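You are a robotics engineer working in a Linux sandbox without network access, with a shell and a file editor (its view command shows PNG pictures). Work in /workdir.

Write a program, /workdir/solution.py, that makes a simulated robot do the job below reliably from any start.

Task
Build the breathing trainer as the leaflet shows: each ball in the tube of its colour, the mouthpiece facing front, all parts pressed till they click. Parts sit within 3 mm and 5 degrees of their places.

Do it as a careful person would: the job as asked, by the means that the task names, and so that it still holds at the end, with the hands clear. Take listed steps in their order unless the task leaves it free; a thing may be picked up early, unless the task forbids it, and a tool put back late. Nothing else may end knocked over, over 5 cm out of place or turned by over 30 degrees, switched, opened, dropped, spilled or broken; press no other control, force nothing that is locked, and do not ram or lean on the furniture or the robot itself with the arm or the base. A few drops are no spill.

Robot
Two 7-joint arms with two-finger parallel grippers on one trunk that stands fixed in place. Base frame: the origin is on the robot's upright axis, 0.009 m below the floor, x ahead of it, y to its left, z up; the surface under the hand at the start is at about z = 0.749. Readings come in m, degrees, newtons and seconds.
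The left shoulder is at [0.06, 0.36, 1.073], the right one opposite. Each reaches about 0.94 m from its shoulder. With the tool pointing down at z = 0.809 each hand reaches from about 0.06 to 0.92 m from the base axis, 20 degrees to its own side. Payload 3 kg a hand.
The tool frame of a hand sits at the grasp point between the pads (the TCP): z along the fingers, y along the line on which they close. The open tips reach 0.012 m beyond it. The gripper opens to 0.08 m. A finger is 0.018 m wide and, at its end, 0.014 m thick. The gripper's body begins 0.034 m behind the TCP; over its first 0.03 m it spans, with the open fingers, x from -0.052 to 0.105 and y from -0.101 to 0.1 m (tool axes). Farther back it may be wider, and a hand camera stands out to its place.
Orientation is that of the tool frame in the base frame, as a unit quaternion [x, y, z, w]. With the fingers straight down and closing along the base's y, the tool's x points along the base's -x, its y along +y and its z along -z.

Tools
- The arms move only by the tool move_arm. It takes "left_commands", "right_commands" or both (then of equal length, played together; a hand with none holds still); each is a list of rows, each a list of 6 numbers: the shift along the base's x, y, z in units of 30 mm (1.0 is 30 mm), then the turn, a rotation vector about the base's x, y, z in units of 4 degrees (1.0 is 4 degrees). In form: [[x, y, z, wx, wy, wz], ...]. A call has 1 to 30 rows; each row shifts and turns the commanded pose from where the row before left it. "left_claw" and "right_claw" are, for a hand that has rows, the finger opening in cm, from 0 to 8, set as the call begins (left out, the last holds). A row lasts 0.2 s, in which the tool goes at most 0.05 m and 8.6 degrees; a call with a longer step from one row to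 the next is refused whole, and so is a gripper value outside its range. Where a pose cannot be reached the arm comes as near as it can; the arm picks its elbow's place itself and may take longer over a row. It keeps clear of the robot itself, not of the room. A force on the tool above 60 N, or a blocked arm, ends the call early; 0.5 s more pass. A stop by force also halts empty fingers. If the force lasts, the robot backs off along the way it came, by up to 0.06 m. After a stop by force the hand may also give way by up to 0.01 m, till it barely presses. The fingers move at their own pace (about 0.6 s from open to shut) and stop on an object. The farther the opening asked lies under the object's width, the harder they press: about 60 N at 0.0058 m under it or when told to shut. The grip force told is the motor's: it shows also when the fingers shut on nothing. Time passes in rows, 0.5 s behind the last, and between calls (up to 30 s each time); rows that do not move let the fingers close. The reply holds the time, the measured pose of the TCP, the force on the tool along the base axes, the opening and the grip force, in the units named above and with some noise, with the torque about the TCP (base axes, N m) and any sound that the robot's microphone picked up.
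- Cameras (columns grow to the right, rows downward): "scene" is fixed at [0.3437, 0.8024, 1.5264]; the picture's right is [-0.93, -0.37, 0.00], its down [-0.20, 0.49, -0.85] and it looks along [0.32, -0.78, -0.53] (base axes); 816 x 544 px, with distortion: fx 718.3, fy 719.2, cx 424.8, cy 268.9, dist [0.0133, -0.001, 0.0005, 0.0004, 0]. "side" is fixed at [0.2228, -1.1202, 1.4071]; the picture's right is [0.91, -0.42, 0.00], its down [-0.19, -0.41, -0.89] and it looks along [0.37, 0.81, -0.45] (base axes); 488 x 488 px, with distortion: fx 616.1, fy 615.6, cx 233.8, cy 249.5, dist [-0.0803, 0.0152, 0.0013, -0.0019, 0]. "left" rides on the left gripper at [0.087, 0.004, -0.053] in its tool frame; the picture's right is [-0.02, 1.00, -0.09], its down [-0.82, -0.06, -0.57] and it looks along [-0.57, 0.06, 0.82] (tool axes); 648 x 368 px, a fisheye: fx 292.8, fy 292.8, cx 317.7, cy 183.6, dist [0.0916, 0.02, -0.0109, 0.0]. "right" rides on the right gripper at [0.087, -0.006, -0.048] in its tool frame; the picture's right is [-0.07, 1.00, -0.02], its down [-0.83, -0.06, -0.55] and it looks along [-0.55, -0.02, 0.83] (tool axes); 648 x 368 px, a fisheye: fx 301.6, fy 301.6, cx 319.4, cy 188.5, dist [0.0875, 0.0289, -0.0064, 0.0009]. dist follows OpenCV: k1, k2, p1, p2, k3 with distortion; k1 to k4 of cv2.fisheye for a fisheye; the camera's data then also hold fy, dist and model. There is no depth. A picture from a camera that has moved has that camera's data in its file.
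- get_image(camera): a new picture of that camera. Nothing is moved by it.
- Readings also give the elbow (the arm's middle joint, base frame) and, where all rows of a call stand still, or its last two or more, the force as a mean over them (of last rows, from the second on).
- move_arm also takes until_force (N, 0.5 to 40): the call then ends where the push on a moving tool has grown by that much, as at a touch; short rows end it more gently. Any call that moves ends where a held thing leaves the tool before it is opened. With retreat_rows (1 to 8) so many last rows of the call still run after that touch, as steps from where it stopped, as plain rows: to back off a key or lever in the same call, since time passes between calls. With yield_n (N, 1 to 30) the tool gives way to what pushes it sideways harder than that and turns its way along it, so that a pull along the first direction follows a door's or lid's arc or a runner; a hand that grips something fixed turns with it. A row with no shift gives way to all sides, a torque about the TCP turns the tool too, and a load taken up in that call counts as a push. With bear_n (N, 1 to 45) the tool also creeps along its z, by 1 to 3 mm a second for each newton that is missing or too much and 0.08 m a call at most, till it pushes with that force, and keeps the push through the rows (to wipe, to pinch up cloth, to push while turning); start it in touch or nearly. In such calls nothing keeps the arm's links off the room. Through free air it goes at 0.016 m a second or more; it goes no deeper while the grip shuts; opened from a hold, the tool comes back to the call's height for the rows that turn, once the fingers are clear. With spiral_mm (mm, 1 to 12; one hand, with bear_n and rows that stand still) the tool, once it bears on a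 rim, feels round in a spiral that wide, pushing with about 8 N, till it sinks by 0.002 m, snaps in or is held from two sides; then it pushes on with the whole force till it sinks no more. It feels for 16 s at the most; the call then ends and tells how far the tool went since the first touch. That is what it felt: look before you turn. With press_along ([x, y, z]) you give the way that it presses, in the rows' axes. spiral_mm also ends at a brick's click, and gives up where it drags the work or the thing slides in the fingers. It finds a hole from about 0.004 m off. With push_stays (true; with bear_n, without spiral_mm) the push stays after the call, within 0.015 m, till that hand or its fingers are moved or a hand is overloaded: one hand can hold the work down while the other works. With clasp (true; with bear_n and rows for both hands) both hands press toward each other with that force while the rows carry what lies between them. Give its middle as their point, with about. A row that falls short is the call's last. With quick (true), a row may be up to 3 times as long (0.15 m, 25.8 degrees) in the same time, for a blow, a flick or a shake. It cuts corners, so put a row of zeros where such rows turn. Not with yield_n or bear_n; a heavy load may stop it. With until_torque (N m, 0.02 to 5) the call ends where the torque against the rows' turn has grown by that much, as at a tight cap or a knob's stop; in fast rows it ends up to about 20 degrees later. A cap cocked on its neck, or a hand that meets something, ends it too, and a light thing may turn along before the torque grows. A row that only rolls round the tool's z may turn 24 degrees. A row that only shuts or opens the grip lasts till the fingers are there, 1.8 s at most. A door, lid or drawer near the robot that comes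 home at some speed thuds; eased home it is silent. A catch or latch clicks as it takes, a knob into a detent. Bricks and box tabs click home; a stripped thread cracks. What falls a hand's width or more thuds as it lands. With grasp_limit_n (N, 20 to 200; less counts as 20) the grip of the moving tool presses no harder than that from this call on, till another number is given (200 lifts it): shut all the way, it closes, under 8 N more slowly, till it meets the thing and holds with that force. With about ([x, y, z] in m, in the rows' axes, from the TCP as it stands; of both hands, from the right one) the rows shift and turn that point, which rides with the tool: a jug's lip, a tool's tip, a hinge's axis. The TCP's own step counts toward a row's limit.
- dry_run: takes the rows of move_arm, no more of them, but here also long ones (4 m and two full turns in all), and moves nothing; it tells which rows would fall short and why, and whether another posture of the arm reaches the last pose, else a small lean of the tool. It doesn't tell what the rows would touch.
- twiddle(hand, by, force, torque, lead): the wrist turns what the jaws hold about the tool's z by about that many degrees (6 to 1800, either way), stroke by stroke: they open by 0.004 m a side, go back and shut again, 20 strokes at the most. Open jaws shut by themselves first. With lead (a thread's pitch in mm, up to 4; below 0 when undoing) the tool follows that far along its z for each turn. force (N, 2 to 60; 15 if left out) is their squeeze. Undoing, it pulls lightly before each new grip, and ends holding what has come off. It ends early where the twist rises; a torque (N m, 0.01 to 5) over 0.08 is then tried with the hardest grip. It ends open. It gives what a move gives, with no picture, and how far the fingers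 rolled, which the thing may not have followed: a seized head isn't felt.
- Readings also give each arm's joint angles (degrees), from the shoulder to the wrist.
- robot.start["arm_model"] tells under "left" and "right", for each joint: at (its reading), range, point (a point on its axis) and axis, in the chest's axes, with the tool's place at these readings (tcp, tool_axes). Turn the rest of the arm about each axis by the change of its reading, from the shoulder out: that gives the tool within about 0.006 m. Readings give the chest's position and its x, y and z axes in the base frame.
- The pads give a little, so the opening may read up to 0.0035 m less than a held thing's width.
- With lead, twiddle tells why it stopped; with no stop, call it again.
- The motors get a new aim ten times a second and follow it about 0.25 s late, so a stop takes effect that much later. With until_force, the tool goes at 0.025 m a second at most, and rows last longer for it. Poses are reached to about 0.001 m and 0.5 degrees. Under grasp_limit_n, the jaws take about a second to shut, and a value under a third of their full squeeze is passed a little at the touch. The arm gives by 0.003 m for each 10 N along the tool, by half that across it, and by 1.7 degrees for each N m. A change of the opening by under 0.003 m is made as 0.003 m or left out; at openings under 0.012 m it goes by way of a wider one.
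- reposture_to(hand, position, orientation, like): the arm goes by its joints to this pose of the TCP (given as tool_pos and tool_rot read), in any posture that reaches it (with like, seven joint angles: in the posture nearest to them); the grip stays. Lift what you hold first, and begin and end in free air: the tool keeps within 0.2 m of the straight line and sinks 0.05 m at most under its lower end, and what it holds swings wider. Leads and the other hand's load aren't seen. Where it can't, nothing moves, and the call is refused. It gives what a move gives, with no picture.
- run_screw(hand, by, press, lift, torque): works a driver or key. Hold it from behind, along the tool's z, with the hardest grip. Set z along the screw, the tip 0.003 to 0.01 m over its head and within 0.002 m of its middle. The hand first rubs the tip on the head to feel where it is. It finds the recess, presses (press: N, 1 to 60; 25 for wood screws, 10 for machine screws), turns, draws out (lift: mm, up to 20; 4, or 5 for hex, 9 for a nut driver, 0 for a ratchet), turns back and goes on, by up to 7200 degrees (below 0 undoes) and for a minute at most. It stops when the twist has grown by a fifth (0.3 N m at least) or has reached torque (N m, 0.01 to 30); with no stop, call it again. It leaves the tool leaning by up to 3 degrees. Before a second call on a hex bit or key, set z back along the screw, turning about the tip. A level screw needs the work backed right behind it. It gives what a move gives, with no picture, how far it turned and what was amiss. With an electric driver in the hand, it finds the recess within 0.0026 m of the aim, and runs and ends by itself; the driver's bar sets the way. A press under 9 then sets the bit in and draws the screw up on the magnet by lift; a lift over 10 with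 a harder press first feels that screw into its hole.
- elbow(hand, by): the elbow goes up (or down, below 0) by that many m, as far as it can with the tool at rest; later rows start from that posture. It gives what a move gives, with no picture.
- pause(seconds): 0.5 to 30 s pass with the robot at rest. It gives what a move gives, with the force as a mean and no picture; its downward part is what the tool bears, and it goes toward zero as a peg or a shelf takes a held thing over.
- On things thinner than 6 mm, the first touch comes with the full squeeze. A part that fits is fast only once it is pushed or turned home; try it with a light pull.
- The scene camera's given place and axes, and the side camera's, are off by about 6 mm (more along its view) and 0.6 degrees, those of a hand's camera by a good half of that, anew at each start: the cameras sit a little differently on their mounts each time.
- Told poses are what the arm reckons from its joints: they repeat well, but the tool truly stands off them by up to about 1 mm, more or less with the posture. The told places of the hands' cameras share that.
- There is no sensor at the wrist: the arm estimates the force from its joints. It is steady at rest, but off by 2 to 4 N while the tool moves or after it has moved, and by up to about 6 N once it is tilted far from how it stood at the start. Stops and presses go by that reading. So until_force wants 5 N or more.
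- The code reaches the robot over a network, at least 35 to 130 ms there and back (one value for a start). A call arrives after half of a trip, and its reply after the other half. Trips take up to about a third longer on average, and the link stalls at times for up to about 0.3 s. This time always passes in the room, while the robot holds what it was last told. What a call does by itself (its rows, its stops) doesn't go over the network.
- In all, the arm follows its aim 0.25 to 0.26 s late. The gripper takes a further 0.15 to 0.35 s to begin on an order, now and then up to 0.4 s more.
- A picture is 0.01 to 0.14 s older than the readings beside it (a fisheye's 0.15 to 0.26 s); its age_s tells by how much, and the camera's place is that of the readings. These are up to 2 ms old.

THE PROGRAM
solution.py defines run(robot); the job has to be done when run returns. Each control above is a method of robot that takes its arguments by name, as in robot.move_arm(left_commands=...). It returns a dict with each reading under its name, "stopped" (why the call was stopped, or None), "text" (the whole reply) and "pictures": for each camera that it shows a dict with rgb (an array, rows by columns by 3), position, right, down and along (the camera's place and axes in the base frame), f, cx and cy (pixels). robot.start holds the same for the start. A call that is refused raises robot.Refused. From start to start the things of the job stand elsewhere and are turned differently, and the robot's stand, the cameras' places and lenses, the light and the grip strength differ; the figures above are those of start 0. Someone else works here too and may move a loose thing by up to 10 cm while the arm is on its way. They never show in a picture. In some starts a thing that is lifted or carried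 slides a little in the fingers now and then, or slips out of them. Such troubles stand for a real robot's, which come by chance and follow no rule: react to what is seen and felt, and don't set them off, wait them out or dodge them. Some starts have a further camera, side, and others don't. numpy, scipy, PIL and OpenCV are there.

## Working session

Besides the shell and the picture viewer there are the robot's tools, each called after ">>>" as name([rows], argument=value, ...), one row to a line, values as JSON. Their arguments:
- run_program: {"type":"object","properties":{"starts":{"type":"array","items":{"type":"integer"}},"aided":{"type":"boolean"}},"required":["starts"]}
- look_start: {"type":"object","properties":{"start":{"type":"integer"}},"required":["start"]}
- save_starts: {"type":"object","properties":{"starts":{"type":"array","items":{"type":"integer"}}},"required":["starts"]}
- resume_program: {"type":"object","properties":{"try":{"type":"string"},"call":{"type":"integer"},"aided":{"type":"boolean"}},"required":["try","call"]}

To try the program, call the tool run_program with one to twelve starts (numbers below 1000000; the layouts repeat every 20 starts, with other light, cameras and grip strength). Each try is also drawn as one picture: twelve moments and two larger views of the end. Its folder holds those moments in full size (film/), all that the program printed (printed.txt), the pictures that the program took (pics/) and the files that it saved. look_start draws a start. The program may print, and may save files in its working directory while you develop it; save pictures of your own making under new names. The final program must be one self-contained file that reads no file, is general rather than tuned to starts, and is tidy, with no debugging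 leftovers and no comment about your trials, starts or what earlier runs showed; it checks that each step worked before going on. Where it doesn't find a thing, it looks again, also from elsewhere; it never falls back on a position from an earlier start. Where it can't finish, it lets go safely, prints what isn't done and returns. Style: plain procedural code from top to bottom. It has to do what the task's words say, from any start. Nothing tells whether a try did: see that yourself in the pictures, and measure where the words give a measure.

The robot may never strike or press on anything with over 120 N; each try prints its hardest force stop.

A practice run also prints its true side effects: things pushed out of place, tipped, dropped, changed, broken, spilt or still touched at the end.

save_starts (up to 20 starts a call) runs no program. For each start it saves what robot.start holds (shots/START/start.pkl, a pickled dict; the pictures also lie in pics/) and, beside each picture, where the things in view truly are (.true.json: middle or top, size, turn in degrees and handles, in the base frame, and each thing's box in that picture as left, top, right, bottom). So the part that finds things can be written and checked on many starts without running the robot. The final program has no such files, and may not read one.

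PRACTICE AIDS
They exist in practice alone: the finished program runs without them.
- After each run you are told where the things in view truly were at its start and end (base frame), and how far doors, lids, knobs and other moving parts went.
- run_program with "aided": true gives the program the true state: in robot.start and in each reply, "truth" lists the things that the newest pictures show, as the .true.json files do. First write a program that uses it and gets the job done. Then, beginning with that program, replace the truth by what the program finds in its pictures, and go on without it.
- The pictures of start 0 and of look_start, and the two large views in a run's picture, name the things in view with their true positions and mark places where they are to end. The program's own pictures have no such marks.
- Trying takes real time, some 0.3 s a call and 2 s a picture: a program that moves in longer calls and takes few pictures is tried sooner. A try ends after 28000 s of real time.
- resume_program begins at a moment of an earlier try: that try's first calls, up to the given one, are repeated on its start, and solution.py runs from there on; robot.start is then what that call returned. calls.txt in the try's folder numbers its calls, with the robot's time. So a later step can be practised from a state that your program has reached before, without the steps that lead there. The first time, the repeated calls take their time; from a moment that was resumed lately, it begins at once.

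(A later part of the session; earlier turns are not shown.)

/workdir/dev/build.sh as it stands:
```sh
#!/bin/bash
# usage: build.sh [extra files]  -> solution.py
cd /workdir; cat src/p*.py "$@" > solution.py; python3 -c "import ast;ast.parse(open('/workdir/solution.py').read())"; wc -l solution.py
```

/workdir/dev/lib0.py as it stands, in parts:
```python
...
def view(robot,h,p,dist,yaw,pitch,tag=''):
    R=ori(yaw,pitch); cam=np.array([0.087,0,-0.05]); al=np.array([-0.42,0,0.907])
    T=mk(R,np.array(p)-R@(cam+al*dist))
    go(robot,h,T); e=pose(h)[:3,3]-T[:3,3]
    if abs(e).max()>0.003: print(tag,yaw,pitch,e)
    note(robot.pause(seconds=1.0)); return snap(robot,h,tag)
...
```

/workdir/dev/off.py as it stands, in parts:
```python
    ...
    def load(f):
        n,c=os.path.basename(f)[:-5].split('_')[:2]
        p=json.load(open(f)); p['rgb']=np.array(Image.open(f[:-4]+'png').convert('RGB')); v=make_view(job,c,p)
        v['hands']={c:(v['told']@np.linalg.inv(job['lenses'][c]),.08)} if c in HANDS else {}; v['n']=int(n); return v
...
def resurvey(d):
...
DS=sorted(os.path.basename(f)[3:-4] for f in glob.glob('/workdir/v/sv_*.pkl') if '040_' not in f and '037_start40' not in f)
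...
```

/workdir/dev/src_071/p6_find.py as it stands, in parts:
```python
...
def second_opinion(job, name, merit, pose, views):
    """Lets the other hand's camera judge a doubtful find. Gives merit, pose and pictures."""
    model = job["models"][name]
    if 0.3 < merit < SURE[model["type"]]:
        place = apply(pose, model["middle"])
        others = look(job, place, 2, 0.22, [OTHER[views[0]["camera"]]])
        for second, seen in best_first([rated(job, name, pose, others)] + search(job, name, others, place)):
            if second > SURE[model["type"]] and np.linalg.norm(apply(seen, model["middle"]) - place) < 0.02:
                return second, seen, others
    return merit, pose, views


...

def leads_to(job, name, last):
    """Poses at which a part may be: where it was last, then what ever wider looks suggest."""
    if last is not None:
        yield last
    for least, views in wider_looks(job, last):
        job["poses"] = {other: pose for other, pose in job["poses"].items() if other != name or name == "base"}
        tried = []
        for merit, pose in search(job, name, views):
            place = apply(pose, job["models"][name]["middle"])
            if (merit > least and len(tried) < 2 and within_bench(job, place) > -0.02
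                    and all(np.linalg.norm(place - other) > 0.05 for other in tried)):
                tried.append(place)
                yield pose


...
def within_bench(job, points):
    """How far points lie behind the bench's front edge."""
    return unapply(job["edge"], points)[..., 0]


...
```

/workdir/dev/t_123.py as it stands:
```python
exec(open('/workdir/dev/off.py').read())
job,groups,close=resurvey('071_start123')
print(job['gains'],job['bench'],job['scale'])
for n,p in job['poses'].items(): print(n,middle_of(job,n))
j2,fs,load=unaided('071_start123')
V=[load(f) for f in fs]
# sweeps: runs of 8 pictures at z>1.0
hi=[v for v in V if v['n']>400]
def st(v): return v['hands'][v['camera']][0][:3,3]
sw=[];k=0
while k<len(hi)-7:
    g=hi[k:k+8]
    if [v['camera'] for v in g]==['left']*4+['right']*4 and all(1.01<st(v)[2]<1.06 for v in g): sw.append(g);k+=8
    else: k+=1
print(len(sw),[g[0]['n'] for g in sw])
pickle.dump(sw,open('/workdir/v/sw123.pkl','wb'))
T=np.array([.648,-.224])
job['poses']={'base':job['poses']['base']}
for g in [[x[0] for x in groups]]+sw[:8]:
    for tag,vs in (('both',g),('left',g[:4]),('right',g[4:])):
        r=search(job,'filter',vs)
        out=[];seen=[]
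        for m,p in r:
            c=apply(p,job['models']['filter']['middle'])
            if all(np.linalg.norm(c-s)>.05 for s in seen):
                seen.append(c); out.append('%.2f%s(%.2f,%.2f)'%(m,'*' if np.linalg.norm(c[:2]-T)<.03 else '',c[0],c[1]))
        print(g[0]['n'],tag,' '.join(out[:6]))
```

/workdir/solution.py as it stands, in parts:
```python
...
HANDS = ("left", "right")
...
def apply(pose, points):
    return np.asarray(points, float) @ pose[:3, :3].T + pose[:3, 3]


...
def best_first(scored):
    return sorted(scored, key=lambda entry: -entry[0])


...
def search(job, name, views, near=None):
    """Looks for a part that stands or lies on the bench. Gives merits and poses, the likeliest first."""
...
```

```bash
cd /workdir && time python3 dev/t_123.py | tail -30
```

```text
yellow ball [ 0.805 -0.199  0.761]
green ball [ 0.831 -0.231  0.76 ]
26 [752, 799, 970, 1091, 1138, 1346, 1415, 1462, 1693, 1760, 1806, 2017, 2083, 2130, 2275, 2382, 2428, 2573, 2660, 2708, 2959, 3006, 3052, 3283, 3350, 3396]
10 both 0.24(0.94,0.51) 0.24(0.93,0.59) 0.20(0.93,0.04) 0.19(0.62,-0.49) 0.17(0.80,-0.50) 0.17(0.95,-0.23)
10 left 0.74*(0.65,-0.22) 0.25(0.93,0.59) 0.24(0.95,-0.22) 0.22(0.94,0.04) 0.22(0.93,0.51) 0.21(0.95,-0.08)
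10 right 0.30(0.58,-0.43) 0.23(0.93,0.51) 0.23(0.93,0.67) 0.19(0.70,-0.60) 0.19(0.62,-0.49) 0.18(0.82,-0.28)
752 both 0.24(0.93,0.59) 0.22(0.93,0.52) 0.22(0.62,-0.49) 0.19(0.80,-0.49) 0.18(0.73,-0.61) 0.18(0.95,-0.23)
752 left 0.73*(0.65,-0.22) 0.26(0.97,-0.15) 0.25(0.96,-0.08) 0.23(0.92,0.12) 0.23(0.95,-0.23) 0.22(0.92,0.52)
752 right 0.33(0.58,-0.43) 0.27(0.93,0.52) 0.24(0.57,0.34) 0.22(0.62,-0.49) 0.20(0.80,-0.50) 0.20(0.94,-0.61)
799 both 0.25(0.92,0.58) 0.24(0.93,0.51) 0.23(0.92,0.68) 0.20(0.93,0.04) 0.19(0.96,-0.16) 0.18(0.71,-0.60)
799 left 0.80*(0.65,-0.22) 0.27(0.92,0.58) 0.27(0.93,0.13) 0.25(0.92,0.51) 0.24(0.97,-0.23) 0.24(0.96,-0.17)
799 right 0.31(0.58,-0.43) 0.27(0.93,0.52) 0.25(0.91,0.67) 0.24(0.57,0.34) 0.18(0.71,-0.60) 0.17(0.86,-0.68)
970 both 0.25(0.93,0.59) 0.24(0.95,0.52) 0.21(0.62,-0.49) 0.19(0.93,0.04) 0.19(0.97,-0.16) 0.17(0.71,-0.60)
970 left 0.75*(0.65,-0.22) 0.25(0.93,0.59) 0.25(0.95,-0.22) 0.24(0.96,-0.17) 0.23(0.93,0.52) 0.23(0.94,0.04)
970 right 0.22(0.57,0.34) 0.21(0.92,0.51) 0.20(0.93,0.68) 0.19(0.71,-0.60) 0.18(0.62,-0.49) 0.18(0.82,-0.28)
1091 both 0.26(0.93,0.69) 0.24(0.92,0.58) 0.22(0.93,0.52) 0.17(0.93,0.14) 0.17(0.94,-0.06) 0.17(0.71,-0.60)
1091 left 0.75*(0.65,-0.22) 0.27(0.93,0.58) 0.26(0.93,0.69) 0.25(0.96,-0.08) 0.24(0.96,-0.22) 0.23(0.93,0.04)
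1091 right 0.28(0.57,0.34) 0.27(0.93,0.53) 0.24(0.93,0.68) 0.19(0.93,-0.65) 0.18(0.80,-0.50) 0.17(0.71,-0.60)
1138 both 0.25(0.95,0.68) 0.24(0.93,0.58) 0.23(0.93,0.51) 0.19(0.71,-0.60) 0.17(0.80,-0.50) 0.17(0.62,-0.47)
1138 left 0.74*(0.65,-0.22) 0.28(0.95,-0.16) 0.26(0.95,-0.22) 0.25(0.92,0.67) 0.25(0.93,0.58) 0.25(0.93,0.51)
1138 right 0.34(0.58,-0.43) 0.28(0.80,0.50) 0.20(0.93,0.53) 0.19(0.71,-0.60) 0.19(0.94,-0.63) 0.17(0.80,-0.50)
1346 both 0.26(0.94,0.51) 0.23(0.93,0.59) 0.22(0.97,-0.18) 0.20(0.93,0.04) 0.19(0.72,-0.60) 0.19(0.62,-0.49)
1346 left 0.75*(0.65,-0.22) 0.32(0.97,-0.23) 0.28(0.95,-0.16) 0.26(0.92,0.59) 0.24(0.93,0.51) 0.22(0.92,0.13)
1346 right 0.25(0.57,0.34) 0.23(0.93,0.51) 0.22(0.70,-0.60) 0.21(0.93,0.68) 0.19(0.62,-0.49) 0.18(0.80,-0.50)
1415 both 0.29(0.93,0.58) 0.25(0.63,-0.49) 0.24(0.92,0.68) 0.21(0.93,0.52) 0.19(0.95,-0.23) 0.19(0.80,-0.50)
1415 left 0.72*(0.65,-0.22) 0.27(0.96,-0.16) 0.27(0.92,0.69) 0.25(0.93,0.50) 0.24(0.96,-0.08) 0.23(0.93,0.58)
1415 right 0.29(0.94,-0.62) 0.26(0.95,0.53) 0.25(0.63,-0.49) 0.25(0.92,0.68) 0.19(0.70,-0.56) 0.18(0.81,-0.49)
1462 both 0.30(0.93,0.68) 0.24(0.94,0.51) 0.22(0.93,0.58) 0.21(0.96,-0.16) 0.19(0.71,-0.60) 0.19(0.94,0.04)
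1462 left 0.75*(0.65,-0.22) 0.29(0.96,-0.15) 0.26(0.96,-0.08) 0.25(0.94,0.12) 0.24(0.97,-0.23) 0.23(0.92,0.58)
1462 right 0.32(0.93,0.71) 0.22(0.92,0.49) 0.21(0.57,0.33) 0.19(0.71,-0.60) 0.18(0.63,-0.49) 0.17(0.87,-0.66)
real	0m57.197s
user	0m56.181s
sys	0m0.825s
```

```bash
cd /workdir && python3 - <<'EOF'
p='/workdir/src/p6_find.py'
s=open(p).read()
old='''def leads_to(job, name, last):
'''
new='''def search_widely(job, name, views):
    """Searches all pictures together and each camera's alone, since glare may blind one of them."""
    alone = [[view for view in views if view["camera"] == hand] for hand in HANDS]
    return best_first(found for some in [views] + alone * all(alone) for found in search(job, name, some))


def leads_to(job, name, last):
'''
assert s.count(old)==1
s=s.replace(old,new)
old='''        for merit, pose in search(job, name, views):
            place = apply(pose, job["models"][name]["middle"])
'''
assert s.count(old)==1
s=s.replace(old,old.replace('search(job','search_widely(job'))
open(p,'w').write(s)
EOF
dev/build.sh && python3 dev/lint.py && diff solution.py dev/final_071.py
cat > dev/t_123b.py <<'EOF'
exec(open('/workdir/dev/off.py').read())
job,groups,close=resurvey('071_start123')
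sw=pickle.load(open('/workdir/v/sw123.pkl','rb'))
job['poses']={'base':job['poses']['base']}
for name,T in (('filter',(.648,-.224)),('mouthpiece',(.827,-.391))):
  for g in sw[:4]:
    t=time.time(); r=search_widely(job,name,g)
    out=[];seen=[]
    for m,p in r:
        c=apply(p,job['models'][name]['middle'])
        if all(np.linalg.norm(c-s)>.05 for s in seen):
            seen.append(c); out.append('%.2f%s(%.2f,%.2f)'%(m,'*' if np.linalg.norm(c[:2]-T)<.03 else '',c[0],c[1]))
    print(name,g[0]['n'],' '.join(out[:5]),'%.1fs'%(time.time()-t))
print(search_widely(job,'filter',[]), len(search_widely(job,'filter',sw[0][:4])), len(search_widely(job,'base',sw[0])))
EOF
python3 dev/t_123b.py
```

```text
2405 solution.py
unused: []
long lines []
1308,1313d1307
< def search_widely(job, name, views):
<     """Searches all pictures together and each camera's alone, since glare may blind one of them."""
<     alone = [[view for view in views if view["camera"] == hand] for hand in HANDS]
<     return best_first(found for some in [views] + alone * all(alone) for found in search(job, name, some))
< 
< 
1321c1315
<         for merit, pose in search_widely(job, name, views):
---
>         for merit, pose in search(job, name, views):
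filter 752 0.73*(0.65,-0.22) 0.33(0.58,-0.43) 0.27(0.93,0.52) 0.26(0.97,-0.15) 0.25(0.96,-0.08) 4.2s
filter 799 0.80*(0.65,-0.22) 0.31(0.58,-0.43) 0.27(0.93,0.52) 0.27(0.92,0.58) 0.27(0.93,0.13) 4.7s
filter 970 0.75*(0.65,-0.22) 0.25(0.93,0.59) 0.25(0.95,-0.22) 0.24(0.96,-0.17) 0.24(0.95,0.52) 4.3s
filter 1091 0.75*(0.65,-0.22) 0.28(0.57,0.34) 0.27(0.93,0.53) 0.27(0.93,0.58) 0.26(0.93,0.69) 4.4s
mouthpiece 752 0.63*(0.83,-0.39) 0.17(0.98,-0.22) 0.12(0.86,-0.06) 0.12(0.76,0.61) 0.04(0.73,-0.08) 5.2s
mouthpiece 799 0.62*(0.83,-0.39) 0.28(0.78,0.62) 0.17(0.99,-0.21) 0.12(0.74,-0.09) 0.08(0.99,0.54) 5.1s
mouthpiece 970 0.67*(0.83,-0.40) 0.18(0.98,-0.22) 0.11(0.86,-0.06) 0.10(0.76,0.60) 0.09(0.74,-0.09) 5.0s
mouthpiece 1091 0.65*(0.84,-0.40) 0.18(0.99,-0.21) 0.11(0.74,-0.09) 0.09(0.85,-0.05) 0.08(0.76,0.60) 5.3s
[] 26 36
```

```bash
cd /workdir && cat > dev/t_wide.py <<'EOF'
exec(open('/workdir/dev/off.py').read())
cv2.setNumThreads(1)
part=int(sys.argv[1]); ds=[d for d in DS if 'start123' not in d]
ds=ds[::max(1,len(ds)//18)][:18][part::2]
def places(job,name,r):
    seen=[]
    for m,p in r:
        c=apply(p,job['models'][name]['middle'])
        if within_bench(job,c)>-.02 and all(np.linalg.norm(c-s)>.05 for _,s in seen): seen.append((m,c))
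    return seen
n=same=0
for d in ds:
    job,groups,close=resurvey(d); P=dict(job['poses']); views=[g[0] for g in groups]
    for name in job['models']:
        if name=='base': continue
        job['poses']={k:v for k,v in P.items() if k!=name}
        a=search(job,name,views); b=best_first(a+search(job,name,views[:4])+search(job,name,views[4:]))
        A,B=places(job,name,a),places(job,name,b); n+=1
        if A and B and np.linalg.norm(A[0][1]-B[0][1])<.03: same+=1
        else: print(d,name,[(round(m,2),c.round(2)) for m,c in A[:2]],[(round(m,2),c.round(2)) for m,c in B[:3]],flush=True)
print(n,same)
EOF
export OMP_NUM_THREADS=1 OPENBLAS_NUM_THREADS=1; (timeout 560 python3 dev/t_wide.py 0 > v/w0.txt 2>&1 & timeout 560 python3 dev/t_wide.py 1 > v/w1.txt 2>&1; wait); cat v/w0.txt v/w1.txt
```

```text
81 81
81 81
```

```bash
cd /workdir && cp solution.py dev/final_072.py && rm -rf dev/src_072 && cp -r src dev/src_072
```

```text
(no output)
```

>>> run_program(starts=[123,164], aided=false)

```text
start 123: the program ran to its end; ended at 1694 s after 1079 calls; force stops 0; side effects: none; picture: runs/072_start123/film.png
truly, at the start (base frame, m): trainer base middle [0.821, -0.06, 0.799], turned -10.0 degrees; red ball middle [0.729, -0.257, 0.751], turned 142.0 degrees; yellow ball middle [0.804, -0.199, 0.761], turned 41.0 degrees; green ball middle [0.831, -0.231, 0.761], turned -140.0 degrees; red banded tube middle [0.607, 0.243, 0.755], turned -4.0 degrees; yellow banded tube middle [0.8, 0.086, 0.794], turned -108.0 degrees; green banded tube middle [0.624, 0.094, 0.755], turned 62.0 degrees; trainer top middle [0.608, -0.095, 0.75], turned 117.0 degrees; breath filter middle [0.648, -0.224, 0.765], turned 18.0 degrees; mouthpiece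 middle [0.827, -0.391, 0.767], turned -47.0 degrees; burn gel box middle [0.601, -0.458, 0.756], turned -56.0 degrees; ball holder middle [0.831, -0.231, 0.746], turned -51.0 degrees; cold pack box middle [0.71, -0.552, 0.759], turned -85.0 degrees; foil blanket box middle [0.811, -0.494, 0.754], turned -108.0 degrees; white dust cap middle [0.574, 0.353, 0.748], turned -69.0 degrees; grooved post middle [0.745, 0.464, 0.825], turned -124.0 degrees
truly, at the end (base frame, m): trainer base middle [0.685, -0.075, 0.799], turned -89.0 degrees; red ball middle [0.698, -0.031, 0.761], turned 102.0 degrees; yellow ball middle [0.699, -0.076, 0.761], turned -59.0 degrees; green ball middle [0.699, -0.119, 0.761], turned 146.0 degrees; red banded tube middle [0.699, -0.031, 0.805], turned 71.0 degrees; yellow banded tube middle [0.699, -0.075, 0.805], turned -97.0 degrees; green banded tube middle [0.7, -0.119, 0.805], turned 106.0 degrees; trainer top middle [0.709, -0.075, 0.86], turned -89.0 degrees; breath filter middle [0.648, -0.076, 0.79], turned 18.0 degrees; mouthpiece middle [0.639, -0.076, 0.826], turned -90.0 degrees; top sign middle [0.61, 0.643, 0.763], turned -86.0 degrees; white eye cup middle [0.624, 0.486, 0.76], turned -88.0 degrees; grooved post middle [0.745, 0.464, 0.825], turned -124.0 degrees; grooved post middle [0.783, 0.52, 0.825], turned -124.0 degrees; burn gel box middle [0.601, -0.458, 0.756], turned -56.0 degrees; cold pack box middle [0.71, -0.552, 0.759], turned -85.0 degrees
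truly, parts that move: brown carton left bottom flap turns from 90 (shut) to 0 (open) degrees: 0 at the start, 0 to 0 on the way, 0 at the end; brown carton left wall turns from 90 (shut) to 0 (open) degrees: 2 at the start, 2 to 2 on the way, 2 at the end; brown carton front bottom flap turns from 90 (shut) to 0 (open) degrees: 0 at the start, 0 to 0 on the way, 0 at the end; brown carton left top flap turns from 90 (shut) to 0 (open) degrees: 0 at the start, 0 to 0 on the way, 0 at the end
Setback: stopped in row 14 (right hand): the held thing left the tool.
The breathing trainer is built.

start 164: the program ran to its end; ended at 1354 s after 850 calls; force stops 0; side effects: none; picture: runs/072_start164/film.png
truly, at the start (base frame, m): trainer base middle [0.768, -0.063, 0.811], turned -2.0 degrees; red ball middle [0.777, -0.279, 0.77], turned 6.0 degrees; yellow ball middle [0.763, -0.321, 0.77], turned -135.0 degrees; green ball middle [0.749, -0.363, 0.77], turned -42.0 degrees; red banded tube middle [0.622, -0.007, 0.806], turned -77.0 degrees; yellow banded tube middle [0.806, 0.081, 0.765], turned -98.0 degrees; green banded tube middle [0.846, 0.184, 0.806], turned -129.0 degrees; trainer top middle [0.644, 0.127, 0.759], turned 62.0 degrees; breath filter middle [0.572, -0.231, 0.775], turned 164.0 degrees; mouthpiece middle [0.582, -0.289, 0.777], turned -66.0 degrees; ball holder middle [0.763, -0.321, 0.755], turned -108.0 degrees; white dust cap middle [0.616, 0.324, 0.757], turned -69.0 degrees; cold pack box middle [0.676, -0.497, 0.767], turned -96.0 degrees; grooved post middle [0.784, 0.379, 0.842], turned -120.0 degrees; blue dust cap middle [0.694, 0.362, 0.757], turned -154.0 degrees; burn gel box middle [0.561, -0.546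, 0.764], turned -43.0 degrees
truly, at the end (base frame, m): trainer base middle [0.714, -0.074, 0.811], turned -89.0 degrees; red ball middle [0.729, -0.027, 0.771], turned 9.0 degrees; yellow ball middle [0.729, -0.075, 0.771], turned -3.0 degrees; green ball middle [0.729, -0.121, 0.771], turned 159.0 degrees; red banded tube middle [0.728, -0.028, 0.817], turned -54.0 degrees; yellow banded tube middle [0.729, -0.074, 0.817], turned 0.0 degrees; green banded tube middle [0.73, -0.12, 0.817], turned 141.0 degrees; trainer top middle [0.74, -0.074, 0.874], turned -89.0 degrees; breath filter middle [0.675, -0.075, 0.801], turned 47.0 degrees; mouthpiece middle [0.666, -0.075, 0.839], turned -90.0 degrees; burn gel box middle [0.561, -0.546, 0.764], turned -43.0 degrees; brown carton left bottom flap middle [0.641, -0.665, 0.757], turned to 0.0 degrees (shut 90.0, open 0.0); brown carton front bottom flap middle [0.617, -0.69, 0.751], turned to 0.0 degrees (shut 90.0, open 0.0); cold pack box middle [0.676, -0.497, 0.767], turned -96.0 degrees; blue eye cup middle [0.67, 0.468, 0.768], turned -120.0 degrees; brown carton left wall middle [0.708, -0.716, 0.757], turned to 2.0 degrees (shut 90.0, open 0.0)
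truly, parts that move: brown carton left bottom flap turns from 90 (shut) to 0 (open) degrees: 0 at the start, 0 to 0 on the way, 0 at the end; brown carton front bottom flap turns from 90 (shut) to 0 (open) degrees: 0 at the start, 0 to 0 on the way, 0 at the end; brown carton left wall turns from 90 (shut) to 0 (open) degrees: 2 at the start, 2 to 2 on the way, 2 at the end
Setback: the filter is no longer where it was.
The breathing trainer is built.
```

>>> run_program(starts=[165,166,167,168,169,170,171,172,173,174], aided=false)

```text
start 165: the program ran to its end; ended at 1729 s after 1037 calls; force stops 0; side effects: none; picture: runs/073_start165/film.png
truly, at the start (base frame, m): trainer base middle [0.765, 0.047, 0.794], turned -86.0 degrees; red ball middle [0.794, -0.173, 0.756], turned -3.0 degrees; yellow ball middle [0.806, -0.215, 0.756], turned -153.0 degrees; green ball middle [0.782, -0.13, 0.756], turned 98.0 degrees; red banded tube middle [0.644, -0.126, 0.751], turned -73.0 degrees; yellow banded tube middle [0.769, 0.193, 0.751], turned 33.0 degrees; green banded tube middle [0.586, 0.051, 0.751], turned 116.0 degrees; trainer top middle [0.579, 0.238, 0.746], turned 30.0 degrees; breath filter middle [0.871, 0.059, 0.761], turned 51.0 degrees; mouthpiece middle [0.657, -0.24, 0.762], turned 5.0 degrees; white dust cap middle [0.515, 0.322, 0.745], turned -116.0 degrees; blue eye cup middle [0.523, 0.439, 0.757], turned -43.0 degrees; grooved post middle [0.726, 0.448, 0.826], turned -93.0 degrees; blue dust cap middle [0.627, 0.457, 0.745], turned -79.0 degrees; ball holder middle [0.794, -0.173, 0.743], turned -74.0 degrees; white eye cup middle [0.575, 0.512, 0.757], turned -91.0 degrees
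truly, at the end (base frame, m): trainer base middle [0.662, -0.05, 0.794], turned -89.0 degrees; red ball middle [0.674, -0.008, 0.757], turned -97.0 degrees; yellow ball middle [0.675, -0.051, 0.757], turned -147.0 degrees; green ball middle [0.677, -0.092, 0.757], turned -136.0 degrees; red banded tube middle [0.675, -0.008, 0.799], turned 81.0 degrees; yellow banded tube middle [0.675, -0.05, 0.799], turned 27.0 degrees; green banded tube middle [0.676, -0.093, 0.799], turned 97.0 degrees; trainer top middle [0.685, -0.05, 0.852], turned -90.0 degrees; breath filter middle [0.626, -0.051, 0.784], turned 81.0 degrees; mouthpiece middle [0.617, -0.051, 0.82], turned -90.0 degrees; grooved post middle [0.73, 0.519, 0.826], turned -93.0 degrees; top sign middle [0.494, 0.659, 0.761], turned -33.0 degrees; white eye cup middle [0.575, 0.512, 0.757], turned -91.0 degrees; grooved post middle [0.726, 0.448, 0.826], turned -93.0 degrees; blue eye cup middle [0.523, 0.439, 0.757], turned -43.0 degrees; blue dust cap middle [0.627, 0.457, 0.745], turned -79.0 degrees
truly, parts that move: brown carton front bottom flap turns from 90 (shut) to 0 (open) degrees: 0 at the start, 0 to 0 on the way, 0 at the end; brown carton left bottom flap turns from 90 (shut) to 0 (open) degrees: 0 at the start, 0 to 0 on the way, 0 at the end; brown carton back bottom flap turns from 90 (shut) to 0 (open) degrees: 0 at the start, 0 to 0 on the way, 0 at the end; brown carton right bottom flap turns from 90 (shut) to 0 (open) degrees: -0 at the start, -0 to -0 on the way, -0 at the end
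Setback: the yellow tube is no longer where it was.
The breathing trainer is built.

start 166: the program ran to its end; ended at 1895 s after 1099 calls; force stops 0; side effects: none; picture: runs/073_start166/film.png
truly, at the start (base frame, m): trainer base middle [0.806, -0.146, 0.804], turned 12.0 degrees; red ball middle [0.723, -0.327, 0.768], turned 93.0 degrees; yellow ball middle [0.75, -0.305, 0.768], turned -7.0 degrees; green ball middle [0.732, -0.377, 0.765], turned -83.0 degrees; red banded tube middle [0.687, 0.063, 0.76], turned -29.0 degrees; yellow banded tube middle [0.659, -0.094, 0.799], turned -77.0 degrees; green banded tube middle [0.829, -0.026, 0.799], turned -85.0 degrees; trainer top middle [0.588, -0.168, 0.755], turned 18.0 degrees; breath filter middle [0.66, 0.009, 0.77], turned -109.0 degrees; mouthpiece middle [0.593, -0.327, 0.759], turned -83.0 degrees; ball holder middle [0.744, -0.332, 0.751], turned -105.0 degrees; grooved post middle [0.778, 0.262, 0.83], turned -133.0 degrees; white dust cap middle [0.571, 0.252, 0.753], turned -97.0 degrees; blue dust cap middle [0.632, 0.316, 0.753], turned -135.0 degrees; blue eye cup middle [0.558, 0.343, 0.764], turned -126.0 degrees; cold pack box middle [0.693, -0.551, 0.764], turned 126.0 degrees
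truly, at the end (base frame, m): trainer base middle [0.686, 0.033, 0.804], turned -90.0 degrees; red ball middle [0.7, 0.078, 0.766], turned -98.0 degrees; yellow ball middle [0.701, 0.033, 0.766], turned -76.0 degrees; green ball middle [0.701, -0.011, 0.766], turned -92.0 degrees; red banded tube middle [0.7, 0.077, 0.809], turned 95.0 degrees; yellow banded tube middle [0.7, 0.033, 0.809], turned 4.0 degrees; green banded tube middle [0.7, -0.011, 0.809], turned -44.0 degrees; trainer top middle [0.71, 0.033, 0.864], turned -90.0 degrees; breath filter middle [0.649, 0.033, 0.795], turned -19.0 degrees; mouthpiece middle [0.64, 0.033, 0.831], turned -88.0 degrees; burn gel box middle [0.544, -0.573, 0.762], turned -69.0 degrees; top sign middle [0.611, 0.514, 0.767], turned -81.0 degrees; cold pack box middle [0.693, -0.551, 0.764], turned 126.0 degrees; brown carton left bottom flap middle [0.64, -0.784, 0.754], turned to 0.0 degrees (shut 90.0, open 0.0); station base middle [0.771, 0.666, 0.762], turned -106.0 degrees; white eye cup middle [0.708, 0.427, 0.764], turned -104.0 degrees
truly, parts that move: brown carton left bottom flap turns from 90 (shut) to 0 (open) degrees: 0 at the start, 0 to 0 on the way, 0 at the end; brown carton front bottom flap turns from 90 (shut) to 0 (open) degrees: 0 at the start, 0 to 0 on the way, 0 at the end
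Setback: stopped in row 21 (right hand): the held thing left the tool.
The breathing trainer is built.

start 167: the program ran to its end; ended at 1985 s after 1200 calls; force stops 0; side effects: none; picture: runs/073_start167/film.png
truly, at the start (base frame, m): trainer base middle [0.77, -0.184, 0.793], turned 87.0 degrees; red ball middle [0.671, -0.387, 0.748], turned -80.0 degrees; yellow ball middle [0.833, -0.42, 0.759], turned -110.0 degrees; green ball middle [0.843, -0.38, 0.759], turned -98.0 degrees; red banded tube middle [0.64, -0.118, 0.752], turned 165.0 degrees; yellow banded tube middle [0.719, 0.031, 0.752], turned 112.0 degrees; green banded tube middle [0.796, 0.006, 0.789], turned -100.0 degrees; trainer top middle [0.866, 0.001, 0.747], turned -94.0 degrees; breath filter middle [0.56, -0.263, 0.761], turned 3.0 degrees; mouthpiece middle [0.599, -0.43, 0.751], turned 148.0 degrees; white dust cap middle [0.654, 0.236, 0.747], turned -69.0 degrees; burn gel box middle [0.556, -0.615, 0.754], turned -147.0 degrees; blue eye cup middle [0.704, 0.289, 0.759], turned -97.0 degrees; blue dust cap middle [0.774, 0.183, 0.747], turned -56.0 degrees; grooved post middle [0.866, 0.139, 0.821], turned -85.0 degrees; grooved post middle [0.86, 0.204, 0.821], turned -85.0 degrees
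truly, at the end (base frame, m): trainer base middle [0.684, 0.0, 0.793], turned -104.0 degrees; red ball middle [0.707, 0.037, 0.758], turned -56.0 degrees; yellow ball middle [0.698, -0.003, 0.758], turned -147.0 degrees; green ball middle [0.687, -0.044, 0.758], turned 124.0 degrees; red banded tube middle [0.707, 0.037, 0.798], turned 111.0 degrees; yellow banded tube middle [0.697, -0.003, 0.798], turned 42.0 degrees; green banded tube middle [0.687, -0.043, 0.798], turned 15.0 degrees; trainer top middle [0.706, -0.005, 0.85], turned -104.0 degrees; breath filter middle [0.651, 0.009, 0.784], turned -6.0 degrees; mouthpiece middle [0.642, 0.01, 0.819], turned -103.0 degrees; burn gel box middle [0.556, -0.615, 0.754], turned -147.0 degrees; cold pack box middle [0.678, -0.641, 0.755], turned -101.0 degrees; top sign middle [0.699, 0.481, 0.762], turned -95.0 degrees; brown carton left bottom flap middle [0.58, -0.77, 0.747], turned to 0.0 degrees (shut 90.0, open 0.0); brown carton front bottom flap middle [0.551, -0.79, 0.74], turned to 0.0 degrees (shut 90.0, open 0.0); foil blanket box middle [0.796, -0.648, 0.763], turned -114.0 degrees
truly, parts that move: brown carton left bottom flap turns from 90 (shut) to 0 (open) degrees: 0 at the start, 0 to 0 on the way, 0 at the end; brown carton front bottom flap turns from 90 (shut) to 0 (open) degrees: 0 at the start, 0 to 0 on the way, 0 at the end
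Setback: stopped in row 11 (left hand): the held thing left the tool.
The breathing trainer is built.

start 168: the program ran to its end; ended at 1334 s after 865 calls; force stops 0; side effects: none; picture: runs/073_start168/film.png
truly, at the start (base frame, m): trainer base middle [0.673, -0.286, 0.787], turned 89.0 degrees; red ball middle [0.761, -0.41, 0.752], turned -109.0 degrees; yellow ball middle [0.792, -0.316, 0.754], turned -118.0 degrees; green ball middle [0.775, -0.37, 0.752], turned -109.0 degrees; red banded tube middle [0.666, -0.185, 0.782], turned -101.0 degrees; yellow banded tube middle [0.562, -0.198, 0.746], turned -102.0 degrees; green banded tube middle [0.864, 0.024, 0.782], turned -116.0 degrees; trainer top middle [0.8, -0.142, 0.741], turned 24.0 degrees; breath filter middle [0.558, -0.378, 0.755], turned 165.0 degrees; mouthpiece middle [0.642, -0.585, 0.745], turned -78.0 degrees; white dust cap middle [0.637, 0.113, 0.741], turned -104.0 degrees; blue dust cap middle [0.744, 0.105, 0.741], turned -83.0 degrees; blue eye cup middle [0.739, 0.207, 0.754], turned -122.0 degrees; ball holder middle [0.775, -0.37, 0.738], turned -109.0 degrees; cold pack box middle [0.635, -0.676, 0.75], turned -159.0 degrees; burn gel box middle [0.515, -0.731, 0.749], turned -64.0 degrees
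truly, at the end (base frame, m): trainer base middle [0.687, -0.044, 0.787], turned -106.0 degrees; red ball middle [0.71, -0.009, 0.752], turned 103.0 degrees; yellow ball middle [0.7, -0.049, 0.752], turned -153.0 degrees; green ball middle [0.689, -0.087, 0.752], turned -4.0 degrees; red banded tube middle [0.711, -0.009, 0.792], turned 173.0 degrees; yellow banded tube middle [0.7, -0.048, 0.792], turned -5.0 degrees; green banded tube middle [0.689, -0.087, 0.792], turned -42.0 degrees; trainer top middle [0.709, -0.051, 0.842], turned -106.0 degrees; breath filter middle [0.654, -0.035, 0.778], turned -41.0 degrees; mouthpiece middle [0.646, -0.033, 0.812], turned -105.0 degrees; cold pack box middle [0.635, -0.676, 0.75], turned -159.0 degrees; burn gel box middle [0.515, -0.731, 0.749], turned -64.0 degrees; eye pad box middle [0.787, 0.647, 0.763], turned -93.0 degrees; eye pad box middle [0.793, 0.563, 0.763], turned -109.0 degrees; top sign middle [0.748, 0.461, 0.755], turned -97.0 degrees; foil blanket box middle [0.748, -0.715, 0.746], turned -142.0 degrees
truly, parts that move: brown carton left bottom flap turns from 90 (shut) to 0 (open) degrees: 0 at the start, 0 to 0 on the way, 0 at the end; brown carton left wall turns from 90 (shut) to 0 (open) degrees: 2 at the start, 2 to 2 on the way, 2 at the end
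The breathing trainer is built.

start 169: the program ran to its end; ended at 1538 s after 988 calls; force stops 0; side effects: none; picture: runs/073_start169/film.png
truly, at the start (base frame, m): trainer base middle [0.748, -0.189, 0.802], turned -103.0 degrees; red ball middle [0.746, -0.434, 0.77], turned 10.0 degrees; yellow ball middle [0.778, -0.346, 0.767], turned 98.0 degrees; green ball middle [0.767, -0.388, 0.767], turned -105.0 degrees; red banded tube middle [0.616, -0.102, 0.761], turned 13.0 degrees; yellow banded tube middle [0.741, 0.124, 0.761], turned 32.0 degrees; green banded tube middle [0.726, -0.078, 0.797], turned -110.0 degrees; trainer top middle [0.829, -0.017, 0.756], turned -87.0 degrees; breath filter middle [0.642, -0.456, 0.77], turned -177.0 degrees; mouthpiece middle [0.547, -0.498, 0.772], turned 153.0 degrees; white dust cap middle [0.694, 0.187, 0.755], turned -143.0 degrees; burn gel box middle [0.609, -0.676, 0.763], turned -44.0 degrees; cold pack box middle [0.708, -0.586, 0.767], turned -87.0 degrees; grooved post middle [0.847, 0.285, 0.831], turned -142.0 degrees; blue dust cap middle [0.693, 0.274, 0.755], turned -117.0 degrees; blue eye cup middle [0.631, 0.311, 0.767], turned -149.0 degrees
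truly, at the end (base frame, m): trainer base middle [0.702, -0.014, 0.802], turned -89.0 degrees; red ball middle [0.714, 0.026, 0.767], turned -38.0 degrees; yellow ball middle [0.715, -0.014, 0.767], turned 90.0 degrees; green ball middle [0.716, -0.053, 0.767], turned -56.0 degrees; red banded tube middle [0.714, 0.027, 0.807], turned 121.0 degrees; yellow banded tube middle [0.715, -0.013, 0.807], turned 161.0 degrees; green banded tube middle [0.716, -0.054, 0.807], turned -110.0 degrees; trainer top middle [0.724, -0.013, 0.857], turned -89.0 degrees; breath filter middle [0.668, -0.014, 0.793], turned -106.0 degrees; mouthpiece middle [0.66, -0.014, 0.827], turned -89.0 degrees; burn gel box middle [0.609, -0.676, 0.763], turned -44.0 degrees; cold pack box middle [0.708, -0.586, 0.767], turned -87.0 degrees; eye pad box middle [0.724, 0.666, 0.778], turned -101.0 degrees; eye pad box middle [0.706, 0.748, 0.778], turned -85.0 degrees; top sign middle [0.752, 0.492, 0.772], turned -96.0 degrees; brown carton left bottom flap middle [0.571, -0.828, 0.756], turned to 0.0 degrees (shut 90.0, open 0.0)
truly, parts that move: brown carton left bottom flap turns from 90 (shut) to 0 (open) degrees: 0 at the start, 0 to 0 on the way, 0 at the end; brown carton left wall turns from 90 (shut) to 0 (open) degrees: 2 at the start, 2 to 2 on the way, 2 at the end
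The breathing trainer is built.

start 170: the program ran to its end; ended at 2100 s after 1226 calls; force stops 0; side effects: none; picture: runs/073_start170/film.png
truly, at the start (base frame, m): trainer base middle [0.775, -0.081, 0.797], turned 162.0 degrees; red ball middle [0.78, -0.304, 0.759], turned -60.0 degrees; yellow ball middle [0.771, -0.236, 0.762], turned 36.0 degrees; green ball middle [0.787, -0.351, 0.759], turned 175.0 degrees; red banded tube middle [0.679, 0.058, 0.792], turned -77.0 degrees; yellow banded tube middle [0.867, 0.09, 0.755], turned 35.0 degrees; green banded tube middle [0.771, 0.128, 0.792], turned -83.0 degrees; trainer top middle [0.639, -0.091, 0.749], turned -94.0 degrees; breath filter middle [0.598, -0.26, 0.764], turned 100.0 degrees; mouthpiece middle [0.651, -0.333, 0.753], turned -118.0 degrees; white dust cap middle [0.647, 0.259, 0.749], turned -112.0 degrees; blue dust cap middle [0.748, 0.252, 0.749], turned -77.0 degrees; blue eye cup middle [0.664, 0.346, 0.762], turned -72.0 degrees; grooved post middle [0.865, 0.323, 0.834], turned -102.0 degrees; ball holder middle [0.78, -0.304, 0.746], turned -82.0 degrees; white eye cup middle [0.784, 0.393, 0.762], turned -46.0 degrees
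truly, at the end (base frame, m): trainer base middle [0.692, -0.076, 0.797], turned -92.0 degrees; red ball middle [0.707, -0.034, 0.761], turned -30.0 degrees; yellow ball middle [0.706, -0.076, 0.761], turned -95.0 degrees; green ball middle [0.704, -0.119, 0.761], turned -60.0 degrees; red banded tube middle [0.708, -0.034, 0.802], turned 161.0 degrees; yellow banded tube middle [0.706, -0.077, 0.802], turned 78.0 degrees; green banded tube middle [0.705, -0.119, 0.802], turned -85.0 degrees; trainer top middle [0.716, -0.077, 0.856], turned -92.0 degrees; breath filter middle [0.657, -0.075, 0.788], turned 139.0 degrees; mouthpiece middle [0.648, -0.075, 0.824], turned -91.0 degrees; burn gel box middle [0.582, -0.579, 0.755], turned -137.0 degrees; cold pack box middle [0.696, -0.585, 0.76], turned -95.0 degrees; brown carton left bottom flap middle [0.608, -0.702, 0.749], turned to 0.0 degrees (shut 90.0, open 0.0); top sign middle [0.71, 0.53, 0.763], turned -57.0 degrees; brown carton front bottom flap middle [0.582, -0.726, 0.742], turned to 0.0 degrees (shut 90.0, open 0.0); brown carton left wall middle [0.672, -0.758, 0.749], turned to 2.0 degrees (shut 90.0, open 0.0)
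truly, parts that move: brown carton left bottom flap turns from 90 (shut) to 0 (open) degrees: 0 at the start, 0 to 0 on the way, 0 at the end; brown carton front bottom flap turns from 90 (shut) to 0 (open) degrees: 0 at the start, 0 to 0 on the way, 0 at the end; brown carton left wall turns from 90 (shut) to 0 (open) degrees: 2 at the start, 2 to 2 on the way, 2 at the end
Setback: the yellow tube is no longer where it was.
Setback: stopped in row 2 (right hand): the force on the tool changed by as much as was asked.
Setback: the mouthpiece can't be passed on as it is held.
Setback: stopped in row 11 (left hand): the held thing left the tool.
The breathing trainer is built.

start 171: the program ran to its end; ended at 7793 s after 4170 calls; force stops 0; side effects: none; picture: runs/073_start171/film.png
truly, at the start (base frame, m): trainer base middle [0.763, -0.127, 0.798], turned -42.0 degrees; red ball middle [0.755, -0.393, 0.76], turned -126.0 degrees; yellow ball middle [0.614, -0.295, 0.751], turned 115.0 degrees; green ball middle [0.757, -0.348, 0.76], turned -116.0 degrees; red banded tube middle [0.852, 0.195, 0.793], turned -90.0 degrees; yellow banded tube middle [0.817, 0.081, 0.755], turned -19.0 degrees; green banded tube middle [0.634, 0.046, 0.755], turned 111.0 degrees; trainer top middle [0.606, -0.147, 0.749], turned 138.0 degrees; breath filter middle [0.586, -0.294, 0.764], turned 147.0 degrees; mouthpiece middle [0.655, -0.25, 0.766], turned -146.0 degrees; white dust cap middle [0.563, 0.276, 0.748], turned -89.0 degrees; blue dust cap middle [0.716, 0.289, 0.748], turned -63.0 degrees; ball holder middle [0.757, -0.348, 0.746], turned -92.0 degrees; blue eye cup middle [0.624, 0.409, 0.759], turned -69.0 degrees; grooved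 post middle [0.783, 0.375, 0.83], turned -55.0 degrees; grooved post middle [0.824, 0.317, 0.83], turned -55.0 degrees
truly, at the end (base frame, m): trainer base middle [0.686, 0.031, 0.798], turned -91.0 degrees; red ball middle [0.701, 0.074, 0.761], turned -17.0 degrees; yellow ball middle [0.7, 0.031, 0.761], turned -116.0 degrees; green ball middle [0.699, -0.012, 0.761], turned -78.0 degrees; red banded tube middle [0.701, 0.074, 0.803], turned 120.0 degrees; yellow banded tube middle [0.7, 0.031, 0.803], turned -1.0 degrees; green banded tube middle [0.699, -0.012, 0.803], turned -136.0 degrees; trainer top middle [0.71, 0.031, 0.856], turned -91.0 degrees; breath filter middle [0.65, 0.032, 0.788], turned 142.0 degrees; mouthpiece middle [0.655, -0.25, 0.766], turned -146.0 degrees; top sign middle [0.614, 0.588, 0.763], turned -85.0 degrees; burn gel box middle [0.614, -0.553, 0.757], turned -79.0 degrees; eye pad box middle [0.621, 0.723, 0.771], turned -95.0 degrees; brown carton left bottom flap middle [0.62, -0.754, 0.749], turned to 0.0 degrees (shut 90.0, open 0.0); eye pad box middle [0.594, 0.803, 0.771], turned -79.0 degrees; blue eye cup middle [0.624, 0.409, 0.759], turned -69.0 degrees
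truly, parts that move: brown carton left bottom flap turns from 90 (shut) to 0 (open) degrees: 0 at the start, 0 to 0 on the way, 0 at the end; brown carton front bottom flap turns from 90 (shut) to 0 (open) degrees: 0 at the start, 0 to 0 on the way, 0 at the end; brown carton left wall turns from 90 (shut) to 0 (open) degrees: 2 at the start, 2 to 2 on the way, 2 at the end
Setback: stopped in row 29 (right hand): the held thing left the tool.
Setback: stopped in row 13 (left hand): the held thing left the tool.
Setback: stopped in row 4 (left hand): the held thing left the tool.
Setback: the mouthpiece is not to be seen.
Setback: the mouthpiece is not to be seen.
Setback: the mouthpiece is not to be seen.
Setback: the mouthpiece is not to be seen.
Setback: the mouthpiece is not to be seen.
Setback: the mouthpiece is not to be seen.
Setback: the mouthpiece is not to be seen.
Setback: the mouthpiece is not to be seen.
Setback: the mouthpiece is not to be seen.
Not done: mouthpiece.

start 172: the program ran to its end; ended at 1359 s after 863 calls; force stops 0; side effects: none; picture: runs/073_start172/film.png
truly, at the start (base frame, m): trainer base middle [0.854, 0.12, 0.795], turned 8.0 degrees; red ball middle [0.783, -0.326, 0.764], turned 22.0 degrees; yellow ball middle [0.818, -0.226, 0.761], turned -102.0 degrees; green ball middle [0.808, -0.272, 0.761], turned -102.0 degrees; red banded tube middle [0.721, 0.149, 0.755], turned 71.0 degrees; yellow banded tube middle [0.821, -0.106, 0.79], turned -65.0 degrees; green banded tube middle [0.695, -0.144, 0.755], turned -155.0 degrees; trainer top middle [0.603, 0.132, 0.75], turned 50.0 degrees; breath filter middle [0.692, -0.238, 0.764], turned 38.0 degrees; mouthpiece middle [0.631, -0.339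, 0.765], turned -71.0 degrees; white dust cap middle [0.583, 0.25, 0.749], turned -80.0 degrees; grooved post middle [0.759, 0.35, 0.829], turned -111.0 degrees; blue dust cap middle [0.681, 0.273, 0.749], turned -128.0 degrees; blue eye cup middle [0.571, 0.344, 0.761], turned -78.0 degrees; white eye cup middle [0.651, 0.383, 0.761], turned -56.0 degrees; grooved post middle [0.784, 0.415, 0.829], turned -111.0 degrees
truly, at the end (base frame, m): trainer base middle [0.676, 0.002, 0.795], turned -90.0 degrees; red ball middle [0.689, 0.043, 0.761], turned 70.0 degrees; yellow ball middle [0.688, 0.002, 0.761], turned 41.0 degrees; green ball middle [0.688, -0.037, 0.761], turned 167.0 degrees; red banded tube middle [0.689, 0.042, 0.8], turned -91.0 degrees; yellow banded tube middle [0.689, 0.002, 0.8], turned -114.0 degrees; green banded tube middle [0.689, -0.038, 0.8], turned -70.0 degrees; trainer top middle [0.698, 0.002, 0.849], turned -90.0 degrees; breath filter middle [0.642, 0.003, 0.786], turned 177.0 degrees; mouthpiece middle [0.635, 0.002, 0.819], turned -90.0 degrees; top sign middle [0.593, 0.549, 0.766], turned -60.0 degrees; burn gel box middle [0.588, -0.577, 0.759], turned -69.0 degrees; eye pad box middle [0.637, 0.708, 0.772], turned -97.0 degrees; eye pad box middle [0.613, 0.788, 0.772], turned -81.0 degrees; cold pack box middle [0.753, -0.545, 0.759], turned -133.0 degrees; brown carton left bottom flap middle [0.698, -0.739, 0.75], turned to 0.0 degrees (shut 90.0, open 0.0)
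truly, parts that move: brown carton left bottom flap turns from 90 (shut) to 0 (open) degrees: 0 at the start, 0 to 0 on the way, 0 at the end; brown carton front bottom flap turns from 90 (shut) to 0 (open) degrees: 0 at the start, 0 to 0 on the way, 0 at the end; brown carton left wall turns from 90 (shut) to 0 (open) degrees: 2 at the start, 2 to 2 on the way, 2 at the end; brown carton back bottom flap turns from 90 (shut) to 0 (open) degrees: 0 at the start, 0 to 0 on the way, 0 at the end
The breathing trainer is built.

start 173: the program ran to its end; ended at 1564 s after 921 calls; force stops 0; side effects: none; picture: runs/073_start173/film.png
truly, at the start (base frame, m): trainer base middle [0.726, 0.086, 0.801], turned -72.0 degrees; red ball middle [0.782, -0.09, 0.761], turned 19.0 degrees; yellow ball middle [0.81, -0.177, 0.761], turned -93.0 degrees; green ball middle [0.796, -0.133, 0.761], turned -44.0 degrees; red banded tube middle [0.812, 0.371, 0.757], turned 94.0 degrees; yellow banded tube middle [0.732, 0.326, 0.796], turned -66.0 degrees; green banded tube middle [0.833, 0.197, 0.757], turned 176.0 degrees; trainer top middle [0.639, -0.039, 0.751], turned 117.0 degrees; breath filter middle [0.712, -0.222, 0.766], turned -53.0 degrees; mouthpiece middle [0.883, -0.029, 0.768], turned -88.0 degrees; blue dust cap middle [0.633, 0.434, 0.749], turned -136.0 degrees; burn gel box middle [0.727, -0.339, 0.758], turned -109.0 degrees; ball holder middle [0.796, -0.133, 0.748], turned -72.0 degrees; white dust cap middle [0.531, 0.503, 0.749], turned -49.0 degrees; cold pack box middle [0.86, -0.33, 0.799], turned -9.0 degrees; blue eye cup middle [0.589, 0.564, 0.761], turned -33.0 degrees
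truly, at the end (base frame, m): trainer base middle [0.69, 0.151, 0.801], turned -75.0 degrees; red ball middle [0.691, 0.198, 0.763], turned -75.0 degrees; yellow ball middle [0.703, 0.155, 0.763], turned -47.0 degrees; green ball middle [0.715, 0.113, 0.763], turned -108.0 degrees; red banded tube middle [0.692, 0.197, 0.806], turned 93.0 degrees; yellow banded tube middle [0.704, 0.155, 0.806], turned 119.0 degrees; green banded tube middle [0.716, 0.112, 0.806], turned 31.0 degrees; trainer top middle [0.714, 0.157, 0.861], turned -75.0 degrees; breath filter middle [0.654, 0.141, 0.791], turned 72.0 degrees; mouthpiece middle [0.646, 0.139, 0.828], turned -74.0 degrees; grooved post middle [0.73, 0.575, 0.833], turned -137.0 degrees; blue eye cup middle [0.589, 0.564, 0.761], turned -33.0 degrees; grooved post middle [0.783, 0.624, 0.833], turned -137.0 degrees; white dust cap middle [0.531, 0.503, 0.749], turned -49.0 degrees; brown carton right bottom flap middle [0.705, -0.648, 0.746], turned to -0.0 degrees (shut 90.0, open 0.0); brown carton back bottom flap middle [0.725, -0.619, 0.753], turned to 0.0 degrees (shut 90.0, open 0.0)
truly, parts that move: brown carton right bottom flap turns from 90 (shut) to 0 (open) degrees: -0 at the start, -0 to -0 on the way, -0 at the end; brown carton back bottom flap turns from 90 (shut) to 0 (open) degrees: 0 at the start, 0 to 0 on the way, 0 at the end; brown carton back wall turns from 90 (shut) to 0 (open) degrees: 178 at the start, 178 to 178 on the way, 178 at the end; brown carton front bottom flap turns from 90 (shut) to 0 (open) degrees: 0 at the start, 0 to 0 on the way, 0 at the end; brown carton left bottom flap turns from 90 (shut) to 0 (open) degrees: 0 at the start, 0 to 0 on the way, 0 at the end
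Setback: stopped in row 8 (right hand): the held thing left the tool.
The breathing trainer is built.

start 174: the program ran to its end; ended at 1786 s after 1056 calls; force stops 0; side effects: none; picture: runs/073_start174/film.png
truly, at the start (base frame, m): trainer base middle [0.773, -0.114, 0.796], turned 78.0 degrees; red ball middle [0.673, -0.499, 0.745], turned 109.0 degrees; yellow ball middle [0.772, -0.28, 0.754], turned 125.0 degrees; green ball middle [0.751, -0.321, 0.754], turned -133.0 degrees; red banded tube middle [0.826, 0.172, 0.791], turned -93.0 degrees; yellow banded tube middle [0.789, 0.042, 0.75], turned -145.0 degrees; green banded tube middle [0.765, 0.145, 0.791], turned -102.0 degrees; trainer top middle [0.62, 0.029, 0.744], turned 142.0 degrees; breath filter middle [0.623, -0.127, 0.76], turned -85.0 degrees; mouthpiece middle [0.6, -0.291, 0.748], turned 143.0 degrees; blue dust cap middle [0.695, 0.285, 0.742], turned -123.0 degrees; white dust cap middle [0.62, 0.352, 0.742], turned -85.0 degrees; burn gel box middle [0.562, -0.532, 0.751], turned -101.0 degrees; ball holder middle [0.751, -0.321, 0.74], turned -117.0 degrees; grooved post middle [0.836, 0.342, 0.826], turned -150.0 degrees; blue eye cup middle [0.665, 0.438, 0.754], turned -56.0 degrees
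truly, at the end (base frame, m): trainer base middle [0.685, 0.012, 0.796], turned -93.0 degrees; red ball middle [0.702, 0.058, 0.756], turned 138.0 degrees; yellow ball middle [0.7, 0.012, 0.756], turned -106.0 degrees; green ball middle [0.698, -0.034, 0.756], turned 155.0 degrees; red banded tube middle [0.702, 0.057, 0.801], turned 155.0 degrees; yellow banded tube middle [0.7, 0.011, 0.801], turned 27.0 degrees; green banded tube middle [0.697, -0.035, 0.801], turned 95.0 degrees; trainer top middle [0.711, 0.011, 0.859], turned -93.0 degrees; breath filter middle [0.646, 0.014, 0.786], turned -58.0 degrees; mouthpiece middle [0.637, 0.015, 0.824], turned -94.0 degrees; burn gel box middle [0.562, -0.532, 0.751], turned -101.0 degrees; cold pack box middle [0.703, -0.578, 0.76], turned -87.0 degrees; top sign middle [0.724, 0.551, 0.759], turned -68.0 degrees; brown carton left bottom flap middle [0.609, -0.762, 0.742], turned to 0.0 degrees (shut 90.0, open 0.0); blue eye cup middle [0.665, 0.438, 0.754], turned -56.0 degrees; brown carton front bottom flap middle [0.598, -0.795, 0.736], turned to 0.0 degrees (shut 90.0, open 0.0)
truly, parts that move: brown carton left bottom flap turns from 90 (shut) to 0 (open) degrees: 0 at the start, 0 to 0 on the way, 0 at the end; brown carton front bottom flap turns from 90 (shut) to 0 (open) degrees: 0 at the start, 0 to 0 on the way, 0 at the end; brown carton left wall turns from 90 (shut) to 0 (open) degrees: 2 at the start, 2 to 2 on the way, 2 at the end
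Setback: the yellow tube is no longer where it was.
The breathing trainer is built.
```

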